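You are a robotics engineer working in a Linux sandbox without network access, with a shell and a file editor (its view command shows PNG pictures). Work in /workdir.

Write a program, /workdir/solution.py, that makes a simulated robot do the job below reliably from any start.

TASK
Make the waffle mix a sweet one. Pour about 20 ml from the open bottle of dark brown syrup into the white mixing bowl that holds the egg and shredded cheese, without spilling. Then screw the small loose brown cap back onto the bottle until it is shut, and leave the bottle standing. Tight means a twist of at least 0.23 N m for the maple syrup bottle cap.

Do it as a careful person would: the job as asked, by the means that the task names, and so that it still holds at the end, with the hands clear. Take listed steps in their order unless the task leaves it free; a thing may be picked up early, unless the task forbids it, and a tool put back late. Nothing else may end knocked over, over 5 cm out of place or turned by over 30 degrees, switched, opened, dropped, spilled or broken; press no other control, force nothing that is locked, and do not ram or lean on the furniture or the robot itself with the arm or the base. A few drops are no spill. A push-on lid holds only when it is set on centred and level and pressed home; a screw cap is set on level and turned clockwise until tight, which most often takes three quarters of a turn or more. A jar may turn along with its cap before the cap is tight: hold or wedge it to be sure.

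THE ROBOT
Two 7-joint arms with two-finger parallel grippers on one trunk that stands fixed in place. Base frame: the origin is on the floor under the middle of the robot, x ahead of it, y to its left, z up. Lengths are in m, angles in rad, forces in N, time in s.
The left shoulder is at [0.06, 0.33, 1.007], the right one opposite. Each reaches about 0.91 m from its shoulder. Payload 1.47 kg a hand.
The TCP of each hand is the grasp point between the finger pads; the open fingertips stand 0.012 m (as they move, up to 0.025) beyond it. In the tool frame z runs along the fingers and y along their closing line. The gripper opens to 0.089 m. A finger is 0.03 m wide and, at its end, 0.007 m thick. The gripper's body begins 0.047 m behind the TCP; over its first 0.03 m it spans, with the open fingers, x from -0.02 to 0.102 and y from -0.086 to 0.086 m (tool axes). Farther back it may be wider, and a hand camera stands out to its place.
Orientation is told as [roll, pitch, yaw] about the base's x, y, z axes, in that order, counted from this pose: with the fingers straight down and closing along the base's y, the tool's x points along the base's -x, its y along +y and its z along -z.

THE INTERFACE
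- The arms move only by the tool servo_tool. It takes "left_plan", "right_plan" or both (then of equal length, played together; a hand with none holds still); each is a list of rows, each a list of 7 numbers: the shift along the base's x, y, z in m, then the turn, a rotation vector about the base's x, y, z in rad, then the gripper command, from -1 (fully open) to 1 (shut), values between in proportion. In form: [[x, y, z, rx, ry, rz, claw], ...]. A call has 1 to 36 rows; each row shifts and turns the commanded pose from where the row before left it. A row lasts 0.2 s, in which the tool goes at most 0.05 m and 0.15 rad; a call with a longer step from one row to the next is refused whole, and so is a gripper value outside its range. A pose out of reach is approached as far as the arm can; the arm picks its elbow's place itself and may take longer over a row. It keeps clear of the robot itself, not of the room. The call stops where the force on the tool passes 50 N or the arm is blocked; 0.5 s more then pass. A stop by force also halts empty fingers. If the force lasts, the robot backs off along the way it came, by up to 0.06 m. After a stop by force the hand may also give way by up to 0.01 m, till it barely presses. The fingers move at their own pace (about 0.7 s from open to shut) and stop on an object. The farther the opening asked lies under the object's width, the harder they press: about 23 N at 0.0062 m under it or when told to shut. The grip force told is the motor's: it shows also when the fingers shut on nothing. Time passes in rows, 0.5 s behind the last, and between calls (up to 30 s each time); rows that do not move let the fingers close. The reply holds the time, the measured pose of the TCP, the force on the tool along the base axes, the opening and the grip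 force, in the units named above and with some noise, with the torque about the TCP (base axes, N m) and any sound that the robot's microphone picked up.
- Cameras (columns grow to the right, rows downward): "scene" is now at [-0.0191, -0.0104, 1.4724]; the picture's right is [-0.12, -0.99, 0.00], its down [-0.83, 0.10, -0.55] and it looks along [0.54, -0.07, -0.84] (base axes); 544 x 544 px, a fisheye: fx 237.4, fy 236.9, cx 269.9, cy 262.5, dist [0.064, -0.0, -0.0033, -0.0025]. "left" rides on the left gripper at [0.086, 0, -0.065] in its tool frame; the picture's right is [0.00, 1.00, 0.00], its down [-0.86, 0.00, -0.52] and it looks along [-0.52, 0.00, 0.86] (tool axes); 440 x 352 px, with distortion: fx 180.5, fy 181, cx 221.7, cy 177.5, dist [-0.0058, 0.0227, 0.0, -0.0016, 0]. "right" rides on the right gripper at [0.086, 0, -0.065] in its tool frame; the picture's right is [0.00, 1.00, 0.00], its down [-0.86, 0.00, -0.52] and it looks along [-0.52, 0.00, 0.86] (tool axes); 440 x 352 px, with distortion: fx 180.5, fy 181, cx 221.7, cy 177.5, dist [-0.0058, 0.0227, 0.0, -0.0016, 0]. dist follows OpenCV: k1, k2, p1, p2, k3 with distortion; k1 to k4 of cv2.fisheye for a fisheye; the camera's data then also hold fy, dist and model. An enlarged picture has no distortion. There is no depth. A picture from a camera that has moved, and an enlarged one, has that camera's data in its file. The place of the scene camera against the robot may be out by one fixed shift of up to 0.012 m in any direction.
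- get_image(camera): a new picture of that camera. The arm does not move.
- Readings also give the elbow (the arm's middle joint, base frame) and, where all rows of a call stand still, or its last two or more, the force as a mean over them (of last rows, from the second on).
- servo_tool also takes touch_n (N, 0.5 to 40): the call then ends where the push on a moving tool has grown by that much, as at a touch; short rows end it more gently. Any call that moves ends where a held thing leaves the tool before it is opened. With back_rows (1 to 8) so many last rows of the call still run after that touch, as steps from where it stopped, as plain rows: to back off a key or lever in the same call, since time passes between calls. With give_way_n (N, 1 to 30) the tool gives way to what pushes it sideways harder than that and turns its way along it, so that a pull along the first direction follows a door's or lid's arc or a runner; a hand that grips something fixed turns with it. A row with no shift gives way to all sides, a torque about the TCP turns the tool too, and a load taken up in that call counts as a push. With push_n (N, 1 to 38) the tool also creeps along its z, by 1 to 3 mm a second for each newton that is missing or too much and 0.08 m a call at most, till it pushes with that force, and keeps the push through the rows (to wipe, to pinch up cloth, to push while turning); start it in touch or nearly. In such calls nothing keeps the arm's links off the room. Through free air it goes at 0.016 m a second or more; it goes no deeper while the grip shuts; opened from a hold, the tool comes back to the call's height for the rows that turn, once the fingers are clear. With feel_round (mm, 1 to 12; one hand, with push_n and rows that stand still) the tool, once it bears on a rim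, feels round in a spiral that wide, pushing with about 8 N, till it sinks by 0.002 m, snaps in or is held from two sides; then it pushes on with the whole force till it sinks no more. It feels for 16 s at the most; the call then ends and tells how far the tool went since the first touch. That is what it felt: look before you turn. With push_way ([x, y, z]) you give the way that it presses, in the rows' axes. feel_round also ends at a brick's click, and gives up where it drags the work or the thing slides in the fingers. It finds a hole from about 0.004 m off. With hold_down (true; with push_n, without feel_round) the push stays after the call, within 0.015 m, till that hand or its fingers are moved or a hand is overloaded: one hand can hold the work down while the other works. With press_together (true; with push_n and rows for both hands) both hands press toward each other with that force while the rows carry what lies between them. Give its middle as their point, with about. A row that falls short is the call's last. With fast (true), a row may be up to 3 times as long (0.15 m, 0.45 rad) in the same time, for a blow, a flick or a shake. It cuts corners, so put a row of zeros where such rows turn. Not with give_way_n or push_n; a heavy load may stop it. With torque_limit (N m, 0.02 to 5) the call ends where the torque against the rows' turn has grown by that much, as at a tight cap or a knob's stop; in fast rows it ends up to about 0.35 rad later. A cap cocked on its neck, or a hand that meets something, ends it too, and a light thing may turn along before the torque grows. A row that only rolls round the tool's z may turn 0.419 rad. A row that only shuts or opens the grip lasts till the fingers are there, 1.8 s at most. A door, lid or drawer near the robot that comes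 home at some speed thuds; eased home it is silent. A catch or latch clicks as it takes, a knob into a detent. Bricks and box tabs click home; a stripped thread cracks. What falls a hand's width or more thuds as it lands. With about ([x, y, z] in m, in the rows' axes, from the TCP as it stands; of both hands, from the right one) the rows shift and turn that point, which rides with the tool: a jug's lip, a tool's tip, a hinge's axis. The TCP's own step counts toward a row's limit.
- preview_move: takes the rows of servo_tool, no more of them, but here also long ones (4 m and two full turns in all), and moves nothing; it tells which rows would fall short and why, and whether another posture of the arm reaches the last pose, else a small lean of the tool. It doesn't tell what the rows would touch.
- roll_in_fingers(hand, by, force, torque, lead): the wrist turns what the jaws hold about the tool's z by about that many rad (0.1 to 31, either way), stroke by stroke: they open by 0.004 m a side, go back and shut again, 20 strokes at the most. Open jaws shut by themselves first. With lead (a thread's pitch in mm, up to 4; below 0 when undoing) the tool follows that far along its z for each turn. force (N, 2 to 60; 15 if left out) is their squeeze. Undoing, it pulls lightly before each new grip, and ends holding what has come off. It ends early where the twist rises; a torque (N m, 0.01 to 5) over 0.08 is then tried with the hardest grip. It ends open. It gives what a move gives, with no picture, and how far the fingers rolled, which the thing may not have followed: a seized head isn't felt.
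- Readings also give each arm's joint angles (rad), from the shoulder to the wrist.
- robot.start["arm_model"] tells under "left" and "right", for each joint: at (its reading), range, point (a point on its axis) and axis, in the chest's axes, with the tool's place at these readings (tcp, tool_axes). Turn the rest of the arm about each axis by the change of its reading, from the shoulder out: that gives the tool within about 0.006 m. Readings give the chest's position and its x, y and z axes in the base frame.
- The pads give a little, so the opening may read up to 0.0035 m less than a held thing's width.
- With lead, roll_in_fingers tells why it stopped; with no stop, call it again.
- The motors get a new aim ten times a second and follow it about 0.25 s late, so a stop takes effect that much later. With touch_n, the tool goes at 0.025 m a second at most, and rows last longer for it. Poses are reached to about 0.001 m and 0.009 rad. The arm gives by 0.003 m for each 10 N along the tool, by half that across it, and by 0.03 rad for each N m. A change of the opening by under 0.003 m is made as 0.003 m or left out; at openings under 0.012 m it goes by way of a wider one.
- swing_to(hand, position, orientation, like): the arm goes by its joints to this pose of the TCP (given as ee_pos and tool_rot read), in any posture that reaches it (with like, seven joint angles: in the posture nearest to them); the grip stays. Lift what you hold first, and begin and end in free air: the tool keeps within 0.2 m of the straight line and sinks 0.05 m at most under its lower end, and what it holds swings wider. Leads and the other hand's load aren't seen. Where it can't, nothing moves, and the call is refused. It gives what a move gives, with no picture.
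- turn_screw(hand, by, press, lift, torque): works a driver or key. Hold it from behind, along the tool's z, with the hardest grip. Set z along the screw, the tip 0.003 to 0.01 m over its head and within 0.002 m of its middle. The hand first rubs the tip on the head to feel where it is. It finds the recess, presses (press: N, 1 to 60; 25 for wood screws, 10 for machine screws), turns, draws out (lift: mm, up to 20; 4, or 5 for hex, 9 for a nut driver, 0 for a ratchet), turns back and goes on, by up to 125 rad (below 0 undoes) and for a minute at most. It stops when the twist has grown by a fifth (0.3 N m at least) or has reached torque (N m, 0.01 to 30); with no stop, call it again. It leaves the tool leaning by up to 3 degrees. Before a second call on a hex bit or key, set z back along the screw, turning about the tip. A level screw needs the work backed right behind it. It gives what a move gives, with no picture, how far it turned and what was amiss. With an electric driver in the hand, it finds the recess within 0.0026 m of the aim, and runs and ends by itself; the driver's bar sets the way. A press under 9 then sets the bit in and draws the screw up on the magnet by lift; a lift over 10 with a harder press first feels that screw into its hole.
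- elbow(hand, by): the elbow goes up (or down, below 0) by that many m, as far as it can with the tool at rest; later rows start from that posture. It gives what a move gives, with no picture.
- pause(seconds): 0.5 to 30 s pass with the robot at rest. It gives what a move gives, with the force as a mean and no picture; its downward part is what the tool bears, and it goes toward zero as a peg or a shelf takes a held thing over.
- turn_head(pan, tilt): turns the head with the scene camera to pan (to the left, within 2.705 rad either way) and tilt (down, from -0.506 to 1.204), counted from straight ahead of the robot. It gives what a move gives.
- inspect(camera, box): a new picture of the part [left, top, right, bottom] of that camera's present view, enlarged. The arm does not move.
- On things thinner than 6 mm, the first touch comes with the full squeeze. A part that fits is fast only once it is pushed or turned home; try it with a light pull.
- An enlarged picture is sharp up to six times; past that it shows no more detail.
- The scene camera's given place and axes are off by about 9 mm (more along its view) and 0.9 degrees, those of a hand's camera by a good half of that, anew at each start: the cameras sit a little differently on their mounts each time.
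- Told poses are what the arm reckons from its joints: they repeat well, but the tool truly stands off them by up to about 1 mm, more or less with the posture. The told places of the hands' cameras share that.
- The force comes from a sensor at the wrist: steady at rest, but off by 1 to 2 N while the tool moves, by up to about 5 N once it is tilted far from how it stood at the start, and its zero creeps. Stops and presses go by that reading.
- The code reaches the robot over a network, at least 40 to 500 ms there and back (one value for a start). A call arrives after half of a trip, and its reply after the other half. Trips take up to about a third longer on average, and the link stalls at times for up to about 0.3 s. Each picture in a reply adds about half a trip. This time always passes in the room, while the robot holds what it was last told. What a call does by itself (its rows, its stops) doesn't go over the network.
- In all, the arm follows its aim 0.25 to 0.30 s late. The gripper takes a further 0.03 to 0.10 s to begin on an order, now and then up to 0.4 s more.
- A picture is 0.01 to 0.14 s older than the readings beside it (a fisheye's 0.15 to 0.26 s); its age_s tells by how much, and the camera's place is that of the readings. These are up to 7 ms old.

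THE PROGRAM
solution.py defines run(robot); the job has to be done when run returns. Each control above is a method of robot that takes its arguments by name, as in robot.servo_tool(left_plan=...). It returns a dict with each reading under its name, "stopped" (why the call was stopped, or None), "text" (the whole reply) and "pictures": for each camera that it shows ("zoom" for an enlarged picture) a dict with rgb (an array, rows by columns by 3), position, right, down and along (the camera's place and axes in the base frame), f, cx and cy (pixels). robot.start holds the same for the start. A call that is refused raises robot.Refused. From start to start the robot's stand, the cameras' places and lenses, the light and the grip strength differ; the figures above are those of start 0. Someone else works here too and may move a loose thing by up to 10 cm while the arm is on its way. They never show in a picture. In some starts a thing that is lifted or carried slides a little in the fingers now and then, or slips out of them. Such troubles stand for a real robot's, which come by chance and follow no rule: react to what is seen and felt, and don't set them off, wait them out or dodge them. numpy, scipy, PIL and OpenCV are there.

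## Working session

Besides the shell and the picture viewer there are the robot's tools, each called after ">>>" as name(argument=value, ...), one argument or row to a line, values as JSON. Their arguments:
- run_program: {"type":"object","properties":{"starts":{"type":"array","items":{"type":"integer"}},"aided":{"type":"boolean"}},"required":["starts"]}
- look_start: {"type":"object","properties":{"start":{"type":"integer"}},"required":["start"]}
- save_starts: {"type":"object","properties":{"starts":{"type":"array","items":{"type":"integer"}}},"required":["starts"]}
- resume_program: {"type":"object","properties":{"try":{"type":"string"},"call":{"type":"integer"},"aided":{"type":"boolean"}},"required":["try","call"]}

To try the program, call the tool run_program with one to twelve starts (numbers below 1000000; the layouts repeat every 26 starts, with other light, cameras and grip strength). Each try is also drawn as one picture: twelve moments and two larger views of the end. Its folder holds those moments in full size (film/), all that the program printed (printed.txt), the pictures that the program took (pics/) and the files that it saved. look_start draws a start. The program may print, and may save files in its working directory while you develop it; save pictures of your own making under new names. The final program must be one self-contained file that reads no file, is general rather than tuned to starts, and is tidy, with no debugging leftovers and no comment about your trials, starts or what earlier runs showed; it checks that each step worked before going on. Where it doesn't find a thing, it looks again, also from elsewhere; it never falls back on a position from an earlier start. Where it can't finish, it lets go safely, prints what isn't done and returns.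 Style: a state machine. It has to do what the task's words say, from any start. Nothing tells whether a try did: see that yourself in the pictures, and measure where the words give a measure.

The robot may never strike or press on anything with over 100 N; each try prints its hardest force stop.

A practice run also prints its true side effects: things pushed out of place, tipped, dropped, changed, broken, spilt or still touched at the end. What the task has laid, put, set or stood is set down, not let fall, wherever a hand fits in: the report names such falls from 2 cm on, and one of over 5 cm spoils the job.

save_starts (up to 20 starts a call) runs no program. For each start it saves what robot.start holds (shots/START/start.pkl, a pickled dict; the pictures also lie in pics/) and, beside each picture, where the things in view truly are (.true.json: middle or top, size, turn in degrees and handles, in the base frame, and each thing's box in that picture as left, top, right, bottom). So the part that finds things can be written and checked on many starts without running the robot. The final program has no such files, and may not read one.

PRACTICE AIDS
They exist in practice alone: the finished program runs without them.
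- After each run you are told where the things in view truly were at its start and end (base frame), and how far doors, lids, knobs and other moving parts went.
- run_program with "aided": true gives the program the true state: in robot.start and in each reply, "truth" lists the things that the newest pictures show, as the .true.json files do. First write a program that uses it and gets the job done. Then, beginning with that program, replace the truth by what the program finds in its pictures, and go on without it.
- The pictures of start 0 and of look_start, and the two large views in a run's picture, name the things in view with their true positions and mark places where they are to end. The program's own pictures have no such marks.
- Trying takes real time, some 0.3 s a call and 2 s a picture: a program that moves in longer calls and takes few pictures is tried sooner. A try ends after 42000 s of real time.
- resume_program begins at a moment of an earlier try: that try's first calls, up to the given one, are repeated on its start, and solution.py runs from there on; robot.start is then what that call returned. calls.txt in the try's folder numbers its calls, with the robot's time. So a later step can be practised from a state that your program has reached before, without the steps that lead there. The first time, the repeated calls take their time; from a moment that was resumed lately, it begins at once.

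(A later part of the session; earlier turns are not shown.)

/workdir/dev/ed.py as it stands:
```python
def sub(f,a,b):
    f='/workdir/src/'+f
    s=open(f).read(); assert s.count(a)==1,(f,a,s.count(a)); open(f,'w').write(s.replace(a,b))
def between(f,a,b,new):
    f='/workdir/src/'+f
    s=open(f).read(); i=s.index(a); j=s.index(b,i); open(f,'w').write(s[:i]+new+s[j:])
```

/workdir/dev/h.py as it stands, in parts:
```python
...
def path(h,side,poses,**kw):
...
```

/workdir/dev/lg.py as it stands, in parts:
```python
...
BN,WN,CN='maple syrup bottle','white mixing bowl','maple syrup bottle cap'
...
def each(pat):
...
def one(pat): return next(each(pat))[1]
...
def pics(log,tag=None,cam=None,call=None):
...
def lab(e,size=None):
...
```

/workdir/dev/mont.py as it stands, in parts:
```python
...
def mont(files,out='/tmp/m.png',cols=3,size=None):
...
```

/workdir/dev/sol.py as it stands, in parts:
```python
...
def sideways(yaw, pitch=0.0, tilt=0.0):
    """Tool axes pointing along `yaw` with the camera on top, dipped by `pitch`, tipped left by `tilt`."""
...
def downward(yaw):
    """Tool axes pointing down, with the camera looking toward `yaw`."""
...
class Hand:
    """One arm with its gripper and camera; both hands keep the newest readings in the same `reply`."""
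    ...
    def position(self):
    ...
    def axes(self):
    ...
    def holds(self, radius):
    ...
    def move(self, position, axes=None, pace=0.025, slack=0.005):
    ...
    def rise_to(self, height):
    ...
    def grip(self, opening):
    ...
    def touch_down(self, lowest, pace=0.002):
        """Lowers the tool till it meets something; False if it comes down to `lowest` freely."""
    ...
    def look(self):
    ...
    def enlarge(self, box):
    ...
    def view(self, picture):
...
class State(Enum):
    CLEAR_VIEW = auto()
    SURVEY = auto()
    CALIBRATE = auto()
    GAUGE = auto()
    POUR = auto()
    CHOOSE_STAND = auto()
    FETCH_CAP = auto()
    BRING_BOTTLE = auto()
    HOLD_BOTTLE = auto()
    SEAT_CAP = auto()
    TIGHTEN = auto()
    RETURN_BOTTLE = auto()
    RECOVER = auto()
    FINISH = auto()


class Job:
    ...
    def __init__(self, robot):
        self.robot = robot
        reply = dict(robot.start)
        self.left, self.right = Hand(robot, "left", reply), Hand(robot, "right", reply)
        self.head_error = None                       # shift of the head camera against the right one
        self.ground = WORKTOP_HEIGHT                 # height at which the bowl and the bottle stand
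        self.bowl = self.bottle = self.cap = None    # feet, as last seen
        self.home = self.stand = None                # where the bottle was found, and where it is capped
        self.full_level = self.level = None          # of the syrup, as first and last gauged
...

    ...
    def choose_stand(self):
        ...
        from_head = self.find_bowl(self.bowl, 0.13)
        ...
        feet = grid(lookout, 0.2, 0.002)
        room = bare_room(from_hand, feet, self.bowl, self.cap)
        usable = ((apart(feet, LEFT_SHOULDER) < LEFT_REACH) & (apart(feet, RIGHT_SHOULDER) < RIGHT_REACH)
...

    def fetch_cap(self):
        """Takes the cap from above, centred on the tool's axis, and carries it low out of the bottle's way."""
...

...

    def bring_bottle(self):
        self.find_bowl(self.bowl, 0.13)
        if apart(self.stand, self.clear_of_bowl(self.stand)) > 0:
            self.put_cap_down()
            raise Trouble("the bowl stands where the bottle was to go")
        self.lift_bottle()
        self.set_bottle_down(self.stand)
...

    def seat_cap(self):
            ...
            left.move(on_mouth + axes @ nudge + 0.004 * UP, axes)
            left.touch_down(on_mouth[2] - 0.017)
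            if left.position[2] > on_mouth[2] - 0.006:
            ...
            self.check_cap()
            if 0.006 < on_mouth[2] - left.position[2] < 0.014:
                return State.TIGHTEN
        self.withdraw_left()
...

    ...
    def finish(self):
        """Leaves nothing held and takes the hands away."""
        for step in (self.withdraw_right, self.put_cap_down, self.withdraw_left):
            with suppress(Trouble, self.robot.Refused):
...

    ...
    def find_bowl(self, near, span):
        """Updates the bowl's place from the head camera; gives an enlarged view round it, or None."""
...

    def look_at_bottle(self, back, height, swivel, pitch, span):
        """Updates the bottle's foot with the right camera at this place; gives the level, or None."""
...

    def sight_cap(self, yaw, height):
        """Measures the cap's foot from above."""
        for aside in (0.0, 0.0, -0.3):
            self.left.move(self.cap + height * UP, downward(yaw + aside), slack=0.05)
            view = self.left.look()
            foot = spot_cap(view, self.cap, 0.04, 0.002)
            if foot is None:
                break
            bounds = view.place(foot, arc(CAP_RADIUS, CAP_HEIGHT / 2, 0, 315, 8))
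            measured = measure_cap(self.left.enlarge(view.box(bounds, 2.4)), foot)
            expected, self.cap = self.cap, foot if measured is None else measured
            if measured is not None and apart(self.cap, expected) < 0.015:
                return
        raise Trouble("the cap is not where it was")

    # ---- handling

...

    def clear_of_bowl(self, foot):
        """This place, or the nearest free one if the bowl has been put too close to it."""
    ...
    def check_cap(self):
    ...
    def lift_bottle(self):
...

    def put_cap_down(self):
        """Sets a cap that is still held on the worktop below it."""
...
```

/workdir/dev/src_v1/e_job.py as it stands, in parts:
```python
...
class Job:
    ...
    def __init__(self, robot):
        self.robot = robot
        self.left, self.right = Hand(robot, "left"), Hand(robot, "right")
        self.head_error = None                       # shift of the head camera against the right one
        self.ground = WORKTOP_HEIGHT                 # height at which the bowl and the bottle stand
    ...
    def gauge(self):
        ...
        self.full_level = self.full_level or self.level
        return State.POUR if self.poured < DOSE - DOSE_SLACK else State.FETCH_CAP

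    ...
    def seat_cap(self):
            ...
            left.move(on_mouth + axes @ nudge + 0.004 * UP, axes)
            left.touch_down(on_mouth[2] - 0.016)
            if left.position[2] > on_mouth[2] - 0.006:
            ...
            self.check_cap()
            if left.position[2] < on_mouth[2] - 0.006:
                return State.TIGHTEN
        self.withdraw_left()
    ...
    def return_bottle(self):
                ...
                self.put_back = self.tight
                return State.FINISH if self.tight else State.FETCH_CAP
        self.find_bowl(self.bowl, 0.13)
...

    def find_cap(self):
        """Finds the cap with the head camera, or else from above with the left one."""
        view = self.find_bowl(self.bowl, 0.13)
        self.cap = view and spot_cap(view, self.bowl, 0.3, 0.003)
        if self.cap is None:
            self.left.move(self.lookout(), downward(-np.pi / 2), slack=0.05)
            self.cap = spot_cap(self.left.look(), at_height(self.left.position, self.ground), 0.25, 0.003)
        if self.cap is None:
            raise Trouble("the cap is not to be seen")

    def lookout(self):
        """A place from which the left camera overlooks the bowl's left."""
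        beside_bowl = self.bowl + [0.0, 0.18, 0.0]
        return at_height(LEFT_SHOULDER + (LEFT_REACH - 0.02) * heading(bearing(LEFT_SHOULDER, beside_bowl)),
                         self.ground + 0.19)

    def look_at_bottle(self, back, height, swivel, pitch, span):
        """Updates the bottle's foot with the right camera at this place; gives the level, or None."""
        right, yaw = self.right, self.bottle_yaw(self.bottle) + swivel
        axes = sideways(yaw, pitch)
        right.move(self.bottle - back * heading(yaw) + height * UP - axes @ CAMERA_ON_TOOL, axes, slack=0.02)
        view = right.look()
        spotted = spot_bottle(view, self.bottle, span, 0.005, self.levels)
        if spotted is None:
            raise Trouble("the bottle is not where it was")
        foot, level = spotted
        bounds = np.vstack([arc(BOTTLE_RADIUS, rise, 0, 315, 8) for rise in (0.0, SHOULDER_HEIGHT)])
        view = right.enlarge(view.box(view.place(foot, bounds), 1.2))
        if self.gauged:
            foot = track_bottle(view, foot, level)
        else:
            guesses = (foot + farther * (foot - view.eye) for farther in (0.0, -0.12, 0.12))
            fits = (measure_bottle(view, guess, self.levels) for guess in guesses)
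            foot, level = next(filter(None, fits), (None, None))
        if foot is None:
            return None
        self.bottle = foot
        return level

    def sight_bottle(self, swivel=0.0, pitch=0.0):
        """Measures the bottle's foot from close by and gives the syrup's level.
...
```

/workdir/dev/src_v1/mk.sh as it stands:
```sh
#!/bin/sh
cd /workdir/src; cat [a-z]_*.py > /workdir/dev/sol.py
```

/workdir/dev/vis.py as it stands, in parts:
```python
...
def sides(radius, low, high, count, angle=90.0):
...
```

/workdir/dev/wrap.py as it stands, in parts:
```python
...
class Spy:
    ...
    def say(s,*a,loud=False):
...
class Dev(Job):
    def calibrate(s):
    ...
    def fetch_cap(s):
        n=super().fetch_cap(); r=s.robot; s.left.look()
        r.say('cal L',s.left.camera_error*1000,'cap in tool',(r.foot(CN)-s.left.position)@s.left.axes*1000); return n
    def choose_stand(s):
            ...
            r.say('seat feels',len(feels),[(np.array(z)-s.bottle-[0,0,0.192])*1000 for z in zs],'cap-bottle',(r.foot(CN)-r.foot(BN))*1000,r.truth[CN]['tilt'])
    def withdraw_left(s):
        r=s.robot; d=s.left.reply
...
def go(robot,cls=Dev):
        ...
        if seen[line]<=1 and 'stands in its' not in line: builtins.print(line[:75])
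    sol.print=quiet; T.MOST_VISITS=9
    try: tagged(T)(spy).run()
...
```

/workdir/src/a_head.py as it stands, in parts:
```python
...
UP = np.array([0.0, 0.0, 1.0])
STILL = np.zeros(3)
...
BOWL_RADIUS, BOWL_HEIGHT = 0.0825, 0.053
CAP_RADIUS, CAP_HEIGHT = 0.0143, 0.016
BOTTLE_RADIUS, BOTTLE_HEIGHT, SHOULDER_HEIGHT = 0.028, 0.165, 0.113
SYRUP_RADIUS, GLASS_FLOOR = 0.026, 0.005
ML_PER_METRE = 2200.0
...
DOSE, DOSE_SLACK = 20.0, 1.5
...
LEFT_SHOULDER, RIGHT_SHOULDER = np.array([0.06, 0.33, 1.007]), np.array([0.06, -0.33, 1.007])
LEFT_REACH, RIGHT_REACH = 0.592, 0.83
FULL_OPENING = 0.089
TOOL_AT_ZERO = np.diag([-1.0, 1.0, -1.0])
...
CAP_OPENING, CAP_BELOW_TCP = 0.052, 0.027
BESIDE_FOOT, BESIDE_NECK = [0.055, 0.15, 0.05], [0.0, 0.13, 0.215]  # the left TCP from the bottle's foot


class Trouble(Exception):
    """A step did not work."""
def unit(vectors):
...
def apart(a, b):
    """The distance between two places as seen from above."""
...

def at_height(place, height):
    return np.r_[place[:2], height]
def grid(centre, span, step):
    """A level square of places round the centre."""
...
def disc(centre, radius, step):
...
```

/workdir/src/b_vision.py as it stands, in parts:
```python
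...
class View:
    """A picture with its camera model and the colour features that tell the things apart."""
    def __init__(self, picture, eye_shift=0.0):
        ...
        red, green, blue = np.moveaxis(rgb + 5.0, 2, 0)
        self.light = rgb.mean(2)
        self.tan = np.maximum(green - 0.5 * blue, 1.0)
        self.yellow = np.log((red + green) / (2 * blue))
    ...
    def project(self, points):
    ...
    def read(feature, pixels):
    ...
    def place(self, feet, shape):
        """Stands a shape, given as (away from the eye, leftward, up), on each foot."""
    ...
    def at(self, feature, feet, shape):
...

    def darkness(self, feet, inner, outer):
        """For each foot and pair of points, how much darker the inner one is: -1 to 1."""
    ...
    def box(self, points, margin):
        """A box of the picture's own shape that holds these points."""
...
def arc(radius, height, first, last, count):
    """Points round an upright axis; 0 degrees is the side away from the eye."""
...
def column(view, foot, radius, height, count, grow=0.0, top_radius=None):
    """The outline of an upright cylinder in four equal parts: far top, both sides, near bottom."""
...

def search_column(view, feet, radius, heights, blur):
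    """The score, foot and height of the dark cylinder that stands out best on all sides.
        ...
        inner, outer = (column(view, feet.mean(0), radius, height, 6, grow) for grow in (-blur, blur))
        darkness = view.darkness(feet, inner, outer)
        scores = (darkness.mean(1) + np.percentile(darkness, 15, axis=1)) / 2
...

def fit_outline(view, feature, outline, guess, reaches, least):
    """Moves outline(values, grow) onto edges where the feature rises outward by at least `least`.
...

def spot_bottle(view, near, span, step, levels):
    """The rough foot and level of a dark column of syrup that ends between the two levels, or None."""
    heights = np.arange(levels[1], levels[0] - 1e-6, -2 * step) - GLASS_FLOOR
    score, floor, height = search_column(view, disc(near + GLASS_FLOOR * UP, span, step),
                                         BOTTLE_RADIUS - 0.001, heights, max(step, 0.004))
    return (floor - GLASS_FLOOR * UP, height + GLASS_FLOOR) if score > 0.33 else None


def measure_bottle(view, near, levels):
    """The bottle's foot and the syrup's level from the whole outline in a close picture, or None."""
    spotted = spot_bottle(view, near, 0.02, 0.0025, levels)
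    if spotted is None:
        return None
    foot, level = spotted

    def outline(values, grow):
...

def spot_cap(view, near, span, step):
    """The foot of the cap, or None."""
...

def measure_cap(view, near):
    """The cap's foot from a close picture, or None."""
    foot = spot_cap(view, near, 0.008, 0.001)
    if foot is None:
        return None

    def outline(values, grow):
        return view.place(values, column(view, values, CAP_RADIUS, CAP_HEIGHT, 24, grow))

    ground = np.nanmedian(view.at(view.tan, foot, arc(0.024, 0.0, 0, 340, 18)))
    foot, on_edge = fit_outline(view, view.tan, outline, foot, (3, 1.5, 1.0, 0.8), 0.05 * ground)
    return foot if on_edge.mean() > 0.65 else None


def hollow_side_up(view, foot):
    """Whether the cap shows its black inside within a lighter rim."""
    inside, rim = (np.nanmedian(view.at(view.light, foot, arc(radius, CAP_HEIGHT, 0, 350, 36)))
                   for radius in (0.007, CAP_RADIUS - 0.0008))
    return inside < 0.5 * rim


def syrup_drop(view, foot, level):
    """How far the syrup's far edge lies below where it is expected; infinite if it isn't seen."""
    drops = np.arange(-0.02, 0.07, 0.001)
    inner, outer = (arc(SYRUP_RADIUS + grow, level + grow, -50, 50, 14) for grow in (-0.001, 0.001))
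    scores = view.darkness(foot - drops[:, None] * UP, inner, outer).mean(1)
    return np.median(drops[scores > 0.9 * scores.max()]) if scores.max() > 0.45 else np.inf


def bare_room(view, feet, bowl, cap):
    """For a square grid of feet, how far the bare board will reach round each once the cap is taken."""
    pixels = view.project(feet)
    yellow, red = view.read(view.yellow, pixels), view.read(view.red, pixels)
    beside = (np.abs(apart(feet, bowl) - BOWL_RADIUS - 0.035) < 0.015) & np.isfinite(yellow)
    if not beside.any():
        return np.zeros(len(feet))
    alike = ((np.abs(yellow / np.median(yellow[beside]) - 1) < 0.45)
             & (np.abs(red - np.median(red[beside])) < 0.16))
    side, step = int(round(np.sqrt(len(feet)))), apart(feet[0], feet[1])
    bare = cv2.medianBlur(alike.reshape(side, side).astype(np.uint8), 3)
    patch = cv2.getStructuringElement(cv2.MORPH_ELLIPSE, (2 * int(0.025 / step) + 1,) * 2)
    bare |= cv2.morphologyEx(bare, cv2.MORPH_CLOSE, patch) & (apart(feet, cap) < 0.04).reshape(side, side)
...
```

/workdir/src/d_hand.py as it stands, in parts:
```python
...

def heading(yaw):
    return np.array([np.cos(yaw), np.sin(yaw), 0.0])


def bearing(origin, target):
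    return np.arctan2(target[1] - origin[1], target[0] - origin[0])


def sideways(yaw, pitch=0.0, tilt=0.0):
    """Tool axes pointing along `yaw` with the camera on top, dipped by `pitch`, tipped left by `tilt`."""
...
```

>>> resume_program(
  try="027_start58",
  call=72,
  aided=true,
)

```text
start 58: the program ran to its end; ended at 152 s after 37 calls; force stops 0; side effects: none; picture: runs/030_start58/film.png
truly, at the start (base frame, m): maple syrup bottle middle [0.75, -0.08, 1.016], turned -90.0 degrees; white mixing bowl middle [0.715, 0.069, 0.961], turned -90.0 degrees; maple syrup bottle cap middle [0.68, 0.2, 0.942], turned -90.0 degrees
truly, at the end (base frame, m): maple syrup bottle middle [0.75, -0.08, 1.016], turned -100.0 degrees; white mixing bowl middle [0.715, 0.069, 0.961], turned -90.0 degrees; maple syrup bottle cap middle [0.685, 0.369, 0.922], turned 125.0 degrees; steel fork middle [0.652, -0.153, 0.942], turned 74.0 degrees; wooden chopping board middle [0.771, -0.016, 0.924], turned -90.0 degrees; third counter drawer middle [0.808, 0.375, 0.758], slid to 0.0 (shut 0.0, open 0.38); steel spoon middle [0.823, -0.149, 0.942], turned 12.0 degrees; mini waffle maker middle [0.87, 0.124, 0.964], turned -56.0 degrees; waffle maker lid middle [0.96, 0.185, 1.044], turned to 114.0 degrees (shut 0.0, open 114.0); side plate middle [0.972, 0.56, 0.924], turned -90.0 degrees; fourth counter drawer middle [0.808, -0.074, 0.758], slid to 0.0 (shut 0.0, open 0.38)
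truly, parts that move: fourth counter drawer slides from 0 (shut) to 380 (open) mm: 0 at the start, 0 to 0 on the way, 0 at the end; third counter drawer slides from 0 (shut) to 380 (open) mm: 0 at the start, 0 to 0 on the way, 0 at the end; waffle maker lid turns from 0 (shut) to 114 (open) degrees: 114 at the start, 114 to 114 on the way, 114 at the end; waffle maker switch slides from 0 (shut) to 12 (open) mm: 0 at the start, 0 to 0 on the way, 0 at the end
above [0.724, 0.296, 0.922] 180 L [0.638 0.296 1.02 ] 0.0515 [-0.2, 0.0, -0.1]
lifted [0.725, 0.294, 0.956] 180 L [0.725 0.295 0.975] 0.0285 [0.2, -0.1, 0.1]
tipped [0.693, 0.371, 0.971] 98 L [0.674 0.371 0.975] 0.0285 [0.6, -0.5, -0.4]
True
down [0.693, 0.371, 0.929] 98 L [0.674 0.371 0.932] 0.0285 [0.7, -0.4, 0.0]
open [0.69, 0.369, 0.928] 90 L [0.674 0.371 0.932] 0.0515 [1.1, -0.6, -0.3]
risen [0.69, 0.369, 0.928] 90 L [0.674 0.371 0.98 ] 0.0515 [0.9, -0.3, -0.4]
above [0.69, 0.369, 0.928] 90 L [0.604 0.369 1.019] 0.0515 [-0.1, 0.0, -0.1]
lifted [0.69, 0.369, 0.963] 90 L [0.694 0.369 0.976] 0.0279 [-0.2, -0.1, -0.2]
tipped [0.686, 0.368, 0.969] 8 L [0.674 0.368 0.974] 0.0279 [0.9, -0.4, -0.2]
True
down [0.687, 0.369, 0.927] 8 L [0.675 0.369 0.933] 0.0279 [1.0, -0.1, 0.1]
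open [0.685, 0.369, 0.922] 0 L [0.675 0.369 0.933] 0.0521 [0.8, -0.7, -0.4]
risen [0.685, 0.369, 0.922] 0 L [0.674 0.368 0.98 ] 0.0521 [1.0, -0.6, -0.6]
end [0.685, 0.369, 0.922] 0 L [0.6   0.368 1.02 ] 0.0521 [0.2, -0.2, 0.0]
```

```bash
cd /workdir; python3 - <<'EOF'
import sys; sys.path.insert(0,'/workdir/dev')
from lg import *; from mont import mont
log=one('030*')
z=pics(log,call='inspect'); g=pics(log,call='get_image')
l2=one('027_start58'); y=[e for e in pics(l2,cam='left') if e['n']>364 and e['tag']=='fetch_cap']; h=[e for e in pics(l2,cam='scene',call='inspect') if e['n']>364 and e['tag']=='choose_stand']
mont([lab(e) for e in (z[0],z[1],g[-1],y[0],y[1],h[0])],cols=3,size=400)
EOF
```

```text
(no output)
```

View /tmp/m.png

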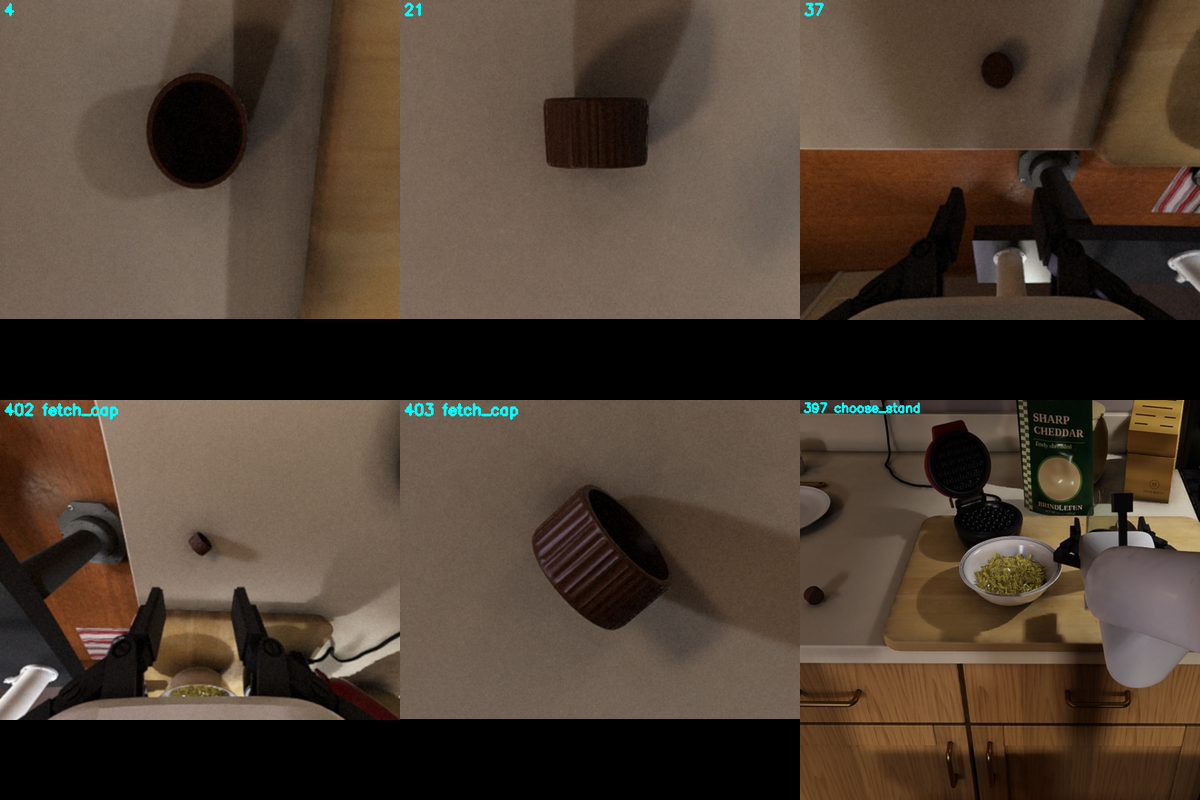

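```bash
cd /workdir; python3 - <<'EOF'
import sys; sys.path.insert(0,'dev')
from ed import *
between('b_vision.py',"    def darkness(self","        black =",'''    def darkness(self, inner, outer):
        """For each pair of points on an outline, how much darker the inner one is: -1 to 1."""
        inside, outside = (self.read(self.tan, self.project(points)) for points in (inner, outer))
''')
between('b_vision.py',"def search_column(","def fit_outline(",'''def cap_outline(view, middle, axis, grow):
    """Steps from the middle of a cap with this axis to its outline, square to the line of sight."""
    sight = unit(middle - view.eye)
    across = unit(np.cross(sight, view.axes[1]))
    ways = arc(1.0, 0.0, 0, 357, 120) @ [across, np.cross(sight, across), sight]
    slant = np.minimum(np.abs(ways @ axis), 1.0)
    tangents = CAP_HEIGHT / 2 * slant + CAP_RADIUS * np.sqrt(1 - slant ** 2) + grow
    return ways[::5] * np.min(tangents / np.maximum(ways[::5] @ ways.T, 1e-3), axis=1, keepdims=True)


def best_match(view, inner, outer):
    """The score and number of the outline that is dark inside on all sides."""
    darkness = view.darkness(inner, outer)
    scores = (darkness.mean(1) + np.percentile(darkness, 15, axis=1)) / 2
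    return scores.max(), scores.argmax()


''')
between('b_vision.py',"def spot_bottle(","def measure_bottle(",'''def spot_bottle(view, near, span, step, levels):
    """The rough foot and level of a dark column of syrup that ends between the two levels, or None.

    Reflections cut the column into bands, so the taller of two good matches is taken.
    """
    feet, blur, matches = disc(near, span, step), max(step, 0.004), []
    for level in np.arange(levels[1], levels[0] - 1e-6, -2 * step):
        shapes = (column(view, near, BOTTLE_RADIUS - 0.001, level - GLASS_FLOOR, 6, grow) for grow in (-blur, blur))
        score, best = best_match(view, *(view.place(feet + GLASS_FLOOR * UP, shape) for shape in shapes))
        matches.append((score, feet[best], level))
    score, foot, level = max(matches, key=lambda match: match[0] + 2 * match[2])
    return (foot, level) if score > 0.33 else None


''')
between('b_vision.py',"def spot_cap(","def measure_cap(",'''def spot_cap(view, feet, blur, axes=CAP_AXES[::3]):
    """The one of these feet and axes at which the cap shows best, or None."""
    feet = feet[view.at(view.red, feet, arc(0.006, CAP_HEIGHT, 0, 300, 6)).mean(1) > 0.2]
    if not len(feet):
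        return None
    middles, matches = feet + CAP_HEIGHT / 2 * UP, []
    for axis in axes:
        outlines = (cap_outline(view, middles.mean(0), axis, grow) for grow in (-blur, blur))
        score, best = best_match(view, *(middles[:, None] + outline for outline in outlines))
        matches.append((score, feet[best], axis))
    score, foot, axis = max(matches, key=lambda match: match[0])
    spot_cap.matches = matches
    return (foot, axis) if score > 0.45 else None


def cap_pose(view, near):
    """The cap's foot and axis from a close picture, or None."""
    feet = [disc(near + farther * (near - view.eye), 0.006, 0.001) for farther in np.arange(-0.12, 0.2, 0.04)]
    return spot_cap(view, np.vstack(feet), 0.0012, CAP_AXES)


''')
sub('b_vision.py','''    """The cap's foot from a close picture, or None."""
    foot = spot_cap(view, near, 0.008, 0.001)
    if foot is None:
        return None

''','''    """The exact foot of a standing cap from a close picture, or None."""
''')
sub('b_vision.py',"view.at(view.tan, foot, arc(0.024, 0.0, 0, 340, 18))","view.at(view.tan, near, arc(0.024, 0.0, 0, 340, 18))")
sub('b_vision.py',"fit_outline(view, view.tan, outline, foot, (3, 1.5, 1.0, 0.8)","fit_outline(view, view.tan, outline, near, (3, 1.5, 1.0, 0.8)")
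sub('b_vision.py',"view.darkness(foot - drops[:, None] * UP, inner, outer).mean(1)","view.darkness(view.place(feet, inner), view.place(feet, outer)).mean(1)")
sub('b_vision.py',"    inner, outer = (arc(SYRUP_RADIUS + grow, level","    feet = foot - drops[:, None] * UP\n    inner, outer = (arc(SYRUP_RADIUS + grow, level")
sub('a_head.py',"CAP_RADIUS, CAP_HEIGHT = 0.0143, 0.016\n","CAP_RADIUS, CAP_HEIGHT = 0.0143, 0.016\nCAP_AXES = [UP, *Rotation.from_euler(\"z\", np.arange(-90, 90, 10), degrees=True).apply([1.0, 0.0, 0.0])]\n")
EOF
sh src/mk.sh; cat > dev/t21.py <<'EOF'
import sys,time; sys.path.insert(0,'/workdir/dev')
from lg import *; from sol import *
import collections
res=collections.defaultdict(list)
def kind(e):
    t=e['truth'][CN]['tilt']; return 'up' if t<20 else 'flip' if t>160 else 'lie'
for name,log in each('0[23]*'):
    if name[:3] in('020','023','028','029'): continue
    for k,e in enumerate(log):
        if 'pic' not in e or CN not in e['seen']: continue
        f=foot(e,CN); cam=e['kw']['camera']
        if f[2]>0.95 or f[2]<0.9: continue
        v=View(e['pic'])
        if cam=='left' and e['call']=='inspect':
            near=at_height(f,0.934); near=v.eye+(f-v.eye)*(0.934-v.eye[2])/(f[2]-v.eye[2])
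            s=spot_cap(v,disc(near,0.04,0.002),0.0035)
            if s is None: print(name,e['n'],kind(e),'no coarse'); continue
            t=time.time(); p=cap_pose(v,s[0]); t=time.time()-t
            up=spot_cap.matches[0][0]; lie=max(m[0] for m in spot_cap.matches[1:])
            res['zoom '+kind(e)].append((up,lie,up-lie,t))
            if p is None or (p[1][2]>0.5)!=(kind(e)!='lie'): print(name,e['n'],kind(e),up,lie)
            elif kind(e)!='lie':
                m=measure_cap(v,p[0])
                if m is None: print(name,e['n'],kind(e),'no measure')
                else: res['fit '+kind(e)].append((np.linalg.norm(m-p[0])*1000,))
                if hollow_side_up(v,p[0])!=(kind(e)=='flip'): print(name,e['n'],'hollow wrong')
            else: res['lie pos'].append(((p[0]-f)*1000).tolist()+[np.degrees(np.arctan2(p[1][1],p[1][0]))])
        elif (cam=='scene' and e['call']=='inspect' or cam=='left') and e['tag'] in('fetch_cap','choose_stand'):
            c=foot(e,WN) if cam=='scene' else at_height(v.eye,0.934)
            feet=disc(c,0.4 if cam=='scene' else 0.25,0.003)
            sight=v.eye+(f-v.eye)*(0.934-v.eye[2])/(f[2]-v.eye[2])
            nearm=apart(feet,sight)<0.07
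            a=spot_cap(v,feet[nearm],0.0045) ; sa=max(m[0] for m in spot_cap.matches) if a else 0
            spot_cap.matches=[(0,0,0)]; t=time.time(); b=spot_cap(v,feet[~nearm],0.0045); t=time.time()-t; sb=max(m[0] for m in spot_cap.matches)
            res[f'{cam} {e["tag"][:5]} '+kind(e)].append((sa,sb,sa-sb,t))
            if sa<=sb or not a: print(name,e['n'],cam,kind(e),round(sa,2),round(sb,2),b and b[0].round(3),f)
np.set_printoptions(precision=2,suppress=True)
for k,v in sorted(res.items()):
    v=np.array(v); print(k,len(v),'min',v.min(0),'med',np.median(v,0),'max',v.max(0))
EOF
python3 dev/t21.py 2>&1 | tail -50
```

```text
025_start47 234 flip 0.61335313 0.6594975
025_start47 270 flip 0.6138149 0.65224266
025_start47 372 flip 0.58857465 0.7129596
025_start47 375 flip 0.6251846 0.6474782
027_start49 43 scene up 0.8 0.84 [ 0.847 -0.255  0.934] [0.63  0.15  0.934]
027_start50 112 hollow wrong
027_start50 115 hollow wrong
027_start54 54 left up 0.55 0.56 [0.577 0.193 0.934] [0.68  0.15  0.934]
027_start56 313 flip 0.6162009 0.61796176
027_start58 91 flip 0.3799719 0.47014678
027_start58 94 flip 0.39974752 0.5098636
027_start58 97 flip 0.38042924 0.59849846
027_start58 127 flip 0.37597913 0.48646995
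027_start58 130 flip 0.3999284 0.5670617
027_start58 160 flip 0.46740726 0.4753927
027_start58 163 flip 0.43218368 0.53203636
027_start58 263 flip 0.50779665 0.6330104
027_start58 266 flip 0.46655083 0.600682
027_start59 195 up 0.31990138 0.49094093
027_start59 198 up 0.3067557 0.4834643
030_start58 4 flip no measure
fit flip 31 min [1.19] med [5.43] max [14.28]
fit up 101 min [0.22] med [4.12] max [11.66]
left choos flip 7 min [0.76 0.32 0.38 0.24] med [0.81 0.36 0.47 0.26] max [0.94 0.39 0.62 0.29]
left choos lie 2 min [0.84 0.34 0.41 0.25] med [0.85 0.39 0.46 0.26] max [0.85 0.44 0.52 0.26]
left choos up 17 min [0.52 0.28 0.18 0.21] med [0.73 0.34 0.4  0.27] max [0.94 0.41 0.55 0.31]
left fetch flip 45 min [0.66 0.32 0.3  0.08] med [0.87 0.38 0.48 0.16] max [0.99 0.47 0.63 0.23]
left fetch lie 6 min [0.84 0.36 0.45 0.1 ] med [0.86 0.38 0.47 0.11] max [0.88 0.42 0.51 0.11]
left fetch up 104 min [ 0.55  0.3  -0.01  0.08] med [0.78 0.37 0.41 0.18] max [0.96 0.56 0.62 0.27]
lie pos 7 min [ -4.68 -11.73 -14.8    0.  ] med [-2.09 -7.53 -7.66 50.  ] max [-1.92  1.37 -7.59 50.  ]
scene choos flip 7 min [0.69 0.51 0.07 0.51] med [0.86 0.6  0.27 0.53] max [0.89 0.63 0.36 0.93]
scene choos lie 2 min [0.88 0.59 0.27 0.53] med [0.88 0.61 0.27 0.54] max [0.89 0.62 0.28 0.54]
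scene choos up 17 min [ 0.8   0.4  -0.04  0.44] med [0.84 0.59 0.28 0.68] max [0.9  0.84 0.48 0.93]
scene fetch flip 4 min [0.9  0.57 0.15 0.8 ] med [0.92 0.6  0.32 0.82] max [0.93 0.78 0.33 0.83]
scene fetch up 16 min [0.81 0.36 0.14 0.43] med [0.84 0.51 0.33 0.63] max [0.88 0.68 0.48 0.8 ]
zoom flip 46 min [ 0.38  0.25 -0.22  0.06] med [0.62 0.51 0.12 0.07] max [0.86 0.74 0.36 0.08]
zoom lie 7 min [ 0.26  0.52 -0.35  0.06] med [ 0.31  0.65 -0.34  0.07] max [ 0.35  0.66 -0.26  0.07]
zoom up 103 min [ 0.31  0.35 -0.18  0.06] med [0.61 0.49 0.14 0.07] max [0.8  0.65 0.3  0.09]
```

```bash
cd /workdir; python3 - <<'EOF'
import sys; sys.path.insert(0,'dev')
from ed import *
old=open('dev/src_v1/b_vision.py').read()
open('src/b_vision.py','w').write(old)
sub('a_head.py',"CAP_AXES = [UP, *Rotation.from_euler(\"z\", np.arange(-90, 90, 10), degrees=True).apply([1.0, 0.0, 0.0])]\n","")
sub('b_vision.py',"        self.tan = np","        self.light = rgb.mean(2)\n        self.tan = np")
between('b_vision.py',"    def darkness(self","        black =",'''    def darkness(self, inner, outer):
        """For each pair of points on an outline, how much darker the inner one is: -1 to 1."""
        inside, outside = (self.read(self.tan, self.project(points)) for points in (inner, outer))
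''')
sub('b_vision.py',"darkness = view.darkness(feet, inner, outer)","darkness = view.darkness(view.place(feet, inner), view.place(feet, outer))")
sub('b_vision.py',"view.darkness(foot - drops[:, None] * UP, inner, outer).mean(1)","view.darkness(view.place(feet, inner), view.place(feet, outer)).mean(1)")
sub('b_vision.py',"    inner, outer = (arc(SYRUP_RADIUS + grow, level","    feet = foot - drops[:, None] * UP\n    inner, outer = (arc(SYRUP_RADIUS + grow, level")
sub('b_vision.py','''"""The cap's foot from a close picture, or None."""''','''"""The foot of a standing cap from a close picture, or None."""''')
sub('b_vision.py',"def syrup_drop(",'''def hollow_side_up(view, foot):
    """Whether a standing cap shows its black inside within a lighter rim."""
    inside, rim = (np.nanmedian(view.at(view.light, foot, arc(radius, CAP_HEIGHT, 0, 350, 36)))
                   for radius in (0.007, CAP_RADIUS - 0.0008))
    return inside < 0.5 * rim


def measure_lying_cap(view, near):
    """The foot of a cap that lies on its side and the yaw of its axis, or None."""
    def outline(values, grow):
        middle = values[:3] + CAP_RADIUS * UP
        sight = unit(middle - view.eye)
        across = unit(np.cross(sight, view.axes[1]))
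        ways = arc(1.0, 0.0, 0, 357, 120) @ [across, np.cross(sight, across), sight]
        slant = np.minimum(np.abs(ways @ heading(values[3] / CAP_RADIUS)), 1.0)
        tangents = CAP_HEIGHT / 2 * slant + CAP_RADIUS * np.sqrt(1 - slant ** 2) + grow
        return middle + ways * np.min(tangents / np.maximum(ways @ ways.T, 1e-3), axis=1, keepdims=True)

    ground = np.nanmedian(view.at(view.tan, near, arc(0.024, 0.0, 0, 340, 18)))
    guesses = ([*near, yaw * CAP_RADIUS] for yaw in np.radians(np.arange(-90, 90, 30)))
    fits = (fit_outline(view, view.tan, outline, guess, (6, 3, 1.5, 0.8), 0.05 * ground) for guess in guesses)
    values, on_edge = max(fits, key=lambda fit: fit[1].mean())
    measure_lying_cap.q = on_edge.mean()
    return (values[:3], values[3] / CAP_RADIUS) if on_edge.mean() > 0.65 else None


def syrup_drop(''')
sub('b_vision.py',"    return foot if on_edge.mean() > 0.65 else None\n\n\ndef hollow","    measure_cap.q = on_edge.mean()\n    return foot if on_edge.mean() > 0.65 else None\n\n\ndef hollow")
sub('d_hand.py','''def heading(yaw):
    return np.array([np.cos(yaw), np.sin(yaw), 0.0])


def bearing(origin, target):
    return np.arctan2(target[1] - origin[1], target[0] - origin[0])


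''','')
sub('a_head.py',"def at_height(",'''def heading(yaw):
    return np.array([np.cos(yaw), np.sin(yaw), 0.0])


def bearing(origin, target):
    return np.arctan2(target[1] - origin[1], target[0] - origin[0])


def at_height(''')
EOF
sh src/mk.sh; cat > dev/t21.py <<'EOF'
import sys,time; sys.path.insert(0,'/workdir/dev')
from lg import *; from sol import *
import collections
np.set_printoptions(precision=2,suppress=True)
res=collections.defaultdict(list)
def kind(e):
    t=e['truth'][CN]['tilt']; return 'up' if t<20 else 'flip' if t>160 else 'lie'
for name,log in each(sys.argv[1]):
    if name[:3] in('020','023','028','029'): continue
    for k,e in enumerate(log):
        if 'pic' not in e or CN not in e['seen']: continue
        f=foot(e,CN); cam=e['kw']['camera']
        if f[2]>0.95 or f[2]<0.9: continue
        v=View(e['pic']); near=v.eye+(f-v.eye)*(0.934-v.eye[2])/(f[2]-v.eye[2])
        if cam=='left' and e['call']=='inspect':
            s=spot_cap(v,near,0.04,0.002)
            if s is None: print(name,e['n'],kind(e),'no coarse'); continue
            measure_cap.q=0; m=measure_cap(v,s); t=time.time(); l=measure_lying_cap(v,s); t=time.time()-t
            res['zoom '+kind(e)].append((measure_cap.q,measure_lying_cap.q,measure_cap.q-measure_lying_cap.q,t))
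            if (m is None)!=(kind(e)=='lie'): print(name,e['n'],kind(e),round(measure_cap.q,2),round(measure_lying_cap.q,2))
            elif m is not None and hollow_side_up(v,m)!=(kind(e)=='flip'): print(name,e['n'],'hollow wrong')
            if kind(e)=='lie': print(name,e['n'],l and ((l[0]-f+[0,0,0.0063])*1000,round(np.degrees(l[1]))))
        elif kind(e)!='up' and (cam=='scene' and e['call']=='inspect' or cam=='left') and e['tag'] in('fetch_cap','choose_stand','find_cap'):
            s=spot_cap(v,foot(e,WN),0.4,0.003) if cam=='scene' else spot_cap(v,near,0.04,0.002)
            res[cam+' '+kind(e)].append((999 if s is None else apart(s,near)*1000,))
for k,v in sorted(res.items()):
    v=np.array(v); print(k,len(v),'min',v.min(0),'med',np.median(v,0),'max',v.max(0))
EOF
python3 dev/t21.py '0[23]*' 2>&1 | tail -50
```

```text
025_start47 183 flip 0 0.58
025_start47 186 flip 0 0.53
025_start47 237 flip 0.54 0.62
025_start47 273 flip 0.53 0.57
025_start47 375 flip 0.52 0.52
027_start58 91 flip 0 0.57
027_start58 94 flip 0 0.64
027_start58 97 flip 0 0.72
027_start58 127 flip 0 0.57
027_start58 130 flip 0 0.64
027_start58 163 flip 0 0.62
027_start58 266 flip 0.59 0.6
027_start58 403 (array([ -2.55,  -9.5 , -11.57]), 46)
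027_start58 406 (array([ -3.01, -10.5 , -13.07]), -133)
027_start58 409 (array([ -5.77,  -8.98, -13.23]), 47)
027_start58 433 (array([ -2.46,  -9.67, -11.92]), 46)
027_start58 436 (array([ -3.03, -10.54, -13.47]), 47)
027_start58 439 (array([ -5.29,  -8.68, -12.34]), -132)
027_start59 189 up 0.52 0.6
027_start59 192 up 0.65 0.57
027_start59 198 up 0.57 0.57
030_start58 4 flip 0 0.67
030_start58 21 (array([-5.08,  2.45, -5.5 ]), 0)
left flip 52 min [2.] med [7.21] max [10.2]
left lie 8 min [2.] med [2.83] max [8.94]
scene flip 11 min [5.48] med [16.8] max [19.12]
scene lie 2 min [6.18] med [6.18] max [6.18]
zoom flip 46 min [ 0.    0.48 -0.72  0.35] med [0.84 0.57 0.25 0.38] max [0.98 0.72 0.44 0.42]
zoom lie 7 min [ 0.    0.8  -0.98  0.3 ] med [ 0.    0.82 -0.82  0.32] max [ 0.    0.98 -0.8   0.36]
zoom up 103 min [ 0.52  0.49 -0.08  0.3 ] med [0.88 0.56 0.33 0.39] max [0.99 0.65 0.48 0.47]
```

```bash
cd /workdir; cp dev/src_v1/e_job.py src/e_job.py; python3 - <<'EOF'
import sys; sys.path.insert(0,'dev')
from ed import *
sub('a_head.py',"BESIDE_FOOT, BESIDE_NECK = [0.055, 0.15, 0.05], [0.0, 0.13, 0.215]  # the left TCP from the bottle's foot\n","")
sub('a_head.py',"LEFT_REACH, RIGHT_REACH = 0.592, 0.83\n","LEFT_REACH, LEFT_LOW_REACH, RIGHT_REACH = 0.592, 0.72, 0.83\n")
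between('b_vision.py',"def spot_cap(","def syrup_drop(",'''def spot_cap(view, feet, blur):
    """The one of these feet at which the cap shows best, or None."""
    reddish = view.at(view.red, feet, arc(0.006, CAP_HEIGHT, 0, 300, 6)).mean(1) > 0.2
    if not reddish.any():
        return None
    score, foot, _ = search_column(view, feet[reddish], CAP_RADIUS, [CAP_HEIGHT], blur)
    return foot if score > 0.45 else None


def measure_cap(view, near):
    """The cap's foot and the way that its top faces, from a close picture, or None."""
    least = 0.05 * np.nanmedian(view.at(view.tan, near, arc(0.024, 0.0, 0, 340, 18)))
    guesses = (near + farther * (near - view.eye) for farther in (0.0, 0.12, 0.24))
    fits = (fit_standing_cap(view, guess, least) for guess in guesses)
    return next(filter(None, fits), None) or fit_lying_cap(view, near, least)


def fit_standing_cap(view, near, least):
    """A cap that is upside down shows its black inside within a lighter rim."""
    foot = spot_cap(view, disc(near, 0.008, 0.001), 0.0025)
    if foot is None:
        return None

    def outline(values, grow):
        return view.place(values, column(view, values, CAP_RADIUS, CAP_HEIGHT, 24, grow))

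    foot, on_edge = fit_outline(view, view.tan, outline, foot, (3, 1.5, 1.0, 0.8), least)
    if on_edge.mean() < 0.65:
        return None
    inside, rim = (np.median(view.at(view.light, foot, arc(radius, CAP_HEIGHT, 0, 350, 36)))
                   for radius in (0.007, CAP_RADIUS - 0.0008))
    return foot, -UP if inside < 0.5 * rim else UP


def fit_lying_cap(view, near, least):
    """The outline of a cap on its side tells its axis, but not which end is the top."""
    def outline(values, grow):
        middle = values[:3] + CAP_RADIUS * UP
        sight = unit(middle - view.eye)
        across = unit(np.cross(sight, view.axes[1]))
        ways = arc(1.0, 0.0, 0, 357, 120) @ [across, np.cross(sight, across), sight]
        slant = np.minimum(np.abs(ways @ heading(values[3] / CAP_RADIUS)), 1.0)
        tangents = CAP_HEIGHT / 2 * slant + CAP_RADIUS * np.sqrt(1 - slant ** 2) + grow
        return middle + ways * np.min(tangents / np.maximum(ways @ ways.T, 1e-3), axis=1, keepdims=True)

    guesses = ([*near, yaw * CAP_RADIUS] for yaw in np.radians(np.arange(0, 180, 30)))
    fits = (fit_outline(view, view.tan, outline, guess, (6, 3, 1.5, 0.8), least) for guess in guesses)
    values, on_edge = max(fits, key=lambda fit: fit[1].mean())
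    return (values[:3], heading(values[3] / CAP_RADIUS)) if on_edge.mean() > 0.7 else None


''')
sub('e_job.py','''        self.left, self.right = Hand(robot, "left"), Hand(robot, "right")
''','''        reply = dict(robot.start)
        self.left, self.right = Hand(robot, "left", reply), Hand(robot, "right", reply)
''')
sub('e_job.py',"    FETCH_CAP = auto()\n","    FIND_CAP = auto()\n    FETCH_CAP = auto()\n    TIP_CAP = auto()\n")
sub('e_job.py',"DOSE - DOSE_SLACK else State.FETCH_CAP","DOSE - DOSE_SLACK else State.FIND_CAP")
sub('e_job.py',"State.FINISH if self.tight else State.FETCH_CAP","State.FINISH if self.tight else State.FIND_CAP")
between('e_job.py',"    def find_cap(self):","    def look_at_bottle(",'''    def lookout(self, aside):
        """Takes the left hand to where it overlooks this far left of the bowl; gives the place below it."""
        outward = heading(bearing(LEFT_SHOULDER, self.bowl + [0.0, aside, 0.0]))
        place = at_height(LEFT_SHOULDER + (LEFT_REACH - 0.02) * outward, self.ground)
        self.left.move(place + 0.19 * UP, downward(-np.pi / 2), slack=0.05)
        return place

    def glimpse_cap(self, aside):
        """The cap's rough foot, or None: from the head round the bowl, or from the left hand aside of it."""
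        if aside:
            feet = disc(self.lookout(aside), 0.25, 0.003)
            view = self.left.look()
        else:
            view = self.find_bowl(self.bowl, 0.13)
            feet = disc(self.bowl, 0.3, 0.003)
        within_reach = (apart(feet, LEFT_SHOULDER) < LEFT_LOW_REACH) & (apart(feet, self.bottle) > 0.1)
        return view and spot_cap(view, feet[within_reach], 0.0045)

''')
between('e_job.py',"    def fetch_cap(self):","        room = bare_room",'''    def find_cap(self):
        """Looks for the cap from one place after another till a close look confirms it."""
        self.left.grip(CAP_OPENING)
        for aside in (0.0, 0.18, 0.4) * 2:
            glimpsed = self.glimpse_cap(aside)
            if glimpsed is not None:
                self.cap = glimpsed
                with suppress(Trouble):
                    self.sight_cap(self.cap_yaw(), 0.115)
                    return State.FETCH_CAP
        print("The cap is not to be found within reach.")
        return State.FINISH

    def fetch_cap(self):
        """Takes the cap from above by its round wall, centred on the tool's axis."""
        left, yaw, sightings = self.left, self.cap_yaw(), []
        for swivel in (0.9 if yaw < -1.2 else -0.9, 0.0):
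            top = self.sight_cap(yaw + swivel, 0.085)
            sightings.append((self.cap, left.axes))
        self.cap = left.calibrate(sightings)
        if top[2] == 0:
            yaw = bearing(STILL, top * np.sign(top @ heading(-2.3)))
        left.move(self.cap + 0.05 * UP, downward(yaw))
        if not left.touch_down(self.cap[2] - 0.005):
            raise Trouble("there is no surface beside the cap")
        left.move(at_height(self.cap, left.position[2] + 0.0045), downward(yaw))
        left.grip(0.0)
        left.move(left.position + 0.06 * UP, pace=0.015, slack=0.02)
        self.check_cap()
        self.stand = None
        return State.CHOOSE_STAND if top[2] > 0 else State.TIP_CAP

    def tip_cap(self):
        """Turns a cap that has fallen over by a quarter: from upside down to its side, from there upright."""
        self.set_cap_down(pitch=np.radians(8))
        return State.FIND_CAP

    def choose_stand(self):
        """Looks for a bare place on the board where both hands can work on the bottle."""
        feet = grid(self.lookout(0.18), 0.2, 0.002)
        self.find_bowl(self.bowl, 0.13)
''')
sub('e_job.py','''    def bring_bottle(self):
        self.lift_bottle()
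''','''    def bring_bottle(self):
        self.find_bowl(self.bowl, 0.13)
        if apart(self.stand, self.clear_of_bowl(self.stand)) > 0:
            return State.CHOOSE_STAND
        self.lift_bottle()
''')
sub('e_job.py',"            if left.position[2] < on_mouth[2] - 0.006:\n","            if 0.006 < on_mouth[2] - left.position[2] < 0.014:\n")
sub('e_job.py',"left.touch_down(on_mouth[2] - 0.016)","left.touch_down(on_mouth[2] - 0.017)")
sub('e_job.py',"        self.put_cap_down()\n","        self.set_cap_down()\n")
sub('e_job.py',"self.withdraw_right, self.put_cap_down, self.withdraw_left","self.withdraw_right, self.set_cap_down, self.withdraw_left")
between('e_job.py',"    def sight_cap(self","    # ---- handling",'''    def sight_cap(self, yaw, height):
        """Measures the cap's foot from above and gives the way that its top faces."""
        for aside in (0.0, 0.0, -0.3):
            self.left.move(self.cap + height * UP, downward(yaw + aside), slack=0.05)
            view = self.left.look()
            foot = spot_cap(view, disc(self.cap, 0.04, 0.002), 0.0035)
            if foot is None:
                break
            bounds = view.place(foot, arc(CAP_RADIUS, CAP_HEIGHT / 2, 0, 315, 8))
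            foot, top = measure_cap(self.left.enlarge(view.box(bounds, 2.4)), foot) or (foot, None)
            expected, self.cap = self.cap, foot
            if top is not None and apart(foot, expected) < 0.015:
                return top
        raise Trouble("the cap is not where it was")

''')
sub('e_job.py',"    def clear_of_bowl(",'''    def cap_yaw(self):
        """The way in which the left hand faces at the cap, with its camera away from the bowl."""
        return np.clip(bearing(self.cap, self.bowl), -2.3, -0.8)

    def clear_of_bowl(''')
between('e_job.py',"    def put_cap_down(","    def withdraw_left(",'''    def set_cap_down(self, pitch=np.pi / 2):
        """Sets a cap that is held on the worktop left of the board, with the hand dipped by `pitch`."""
        left = self.left
        if left.holds(CAP_RADIUS):
            above = self.bowl + [-0.04, 0.3, 0.06]
            left.move(above, sideways(0.0, np.pi / 2), slack=0.03)
            left.move(above, sideways(0.0, pitch), slack=0.03)
            if not left.touch_down(self.ground - 0.03):
                raise Trouble("there is no worktop to set the cap on")
            left.grip(CAP_OPENING)
            left.rise_to(above[2])
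            left.move(above + [-0.05, 0.0, 0.08], sideways(0.0, np.pi / 2), slack=0.03)

''')
# wrapper
s=open('dev/wrap.py').read()
s=s.replace("r.say('cal L',","r.say(n.name,r.truth[CN]['tilt'],'cal L',")
open('dev/wrap.py','w').write(s)
EOF
sh src/mk.sh; awk 'length>120' dev/sol.py; cat > dev/force.py <<'EOF'
"""dev: forces recovery paths"""
from wrap import *
import sol
class Tumble(Dev):
    """skips the pour; lays the cap on its side at an angle first"""
    done=False; YAW=0.6
    def gauge(s):
        super().gauge(); s.full_level=s.level+0.009; return State.FIND_CAP
    def fetch_cap(s):
        n=super().fetch_cap()
        if s.done: return n
        s.done=True; L=s.left; above=s.bowl+[-0.03,0.28,0.06]
        L.move(above,sideways(0,np.pi/2)); L.move(above,sideways(s.YAW,0.2)); L.touch_down(0.9); L.grip(CAP_OPENING); L.rise_to(1.0); L.move(above+[-0.05,0,0.08],sideways(0,np.pi/2))
        raise Trouble('laid on its side')
class Miss(Dev):
    done=False
    def gauge(s):
        super().gauge(); s.full_level=s.level+0.009; return State.FIND_CAP
    def seat_cap(s):
        if not s.done:
            s.done=True; s.bottle=s.bottle+[0.0,0.019,0]
        return super().seat_cap()
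EOF
cat > solution.py <<'EOF'
import sys; sys.path.insert(0,'/workdir/dev')
from force import *
def run(robot): go(robot,Tumble)
EOF
sed -i 's/T.MOST_VISITS=9/T.MOST_VISITS=14/' dev/wrap.py
```

```text
(no output)
```

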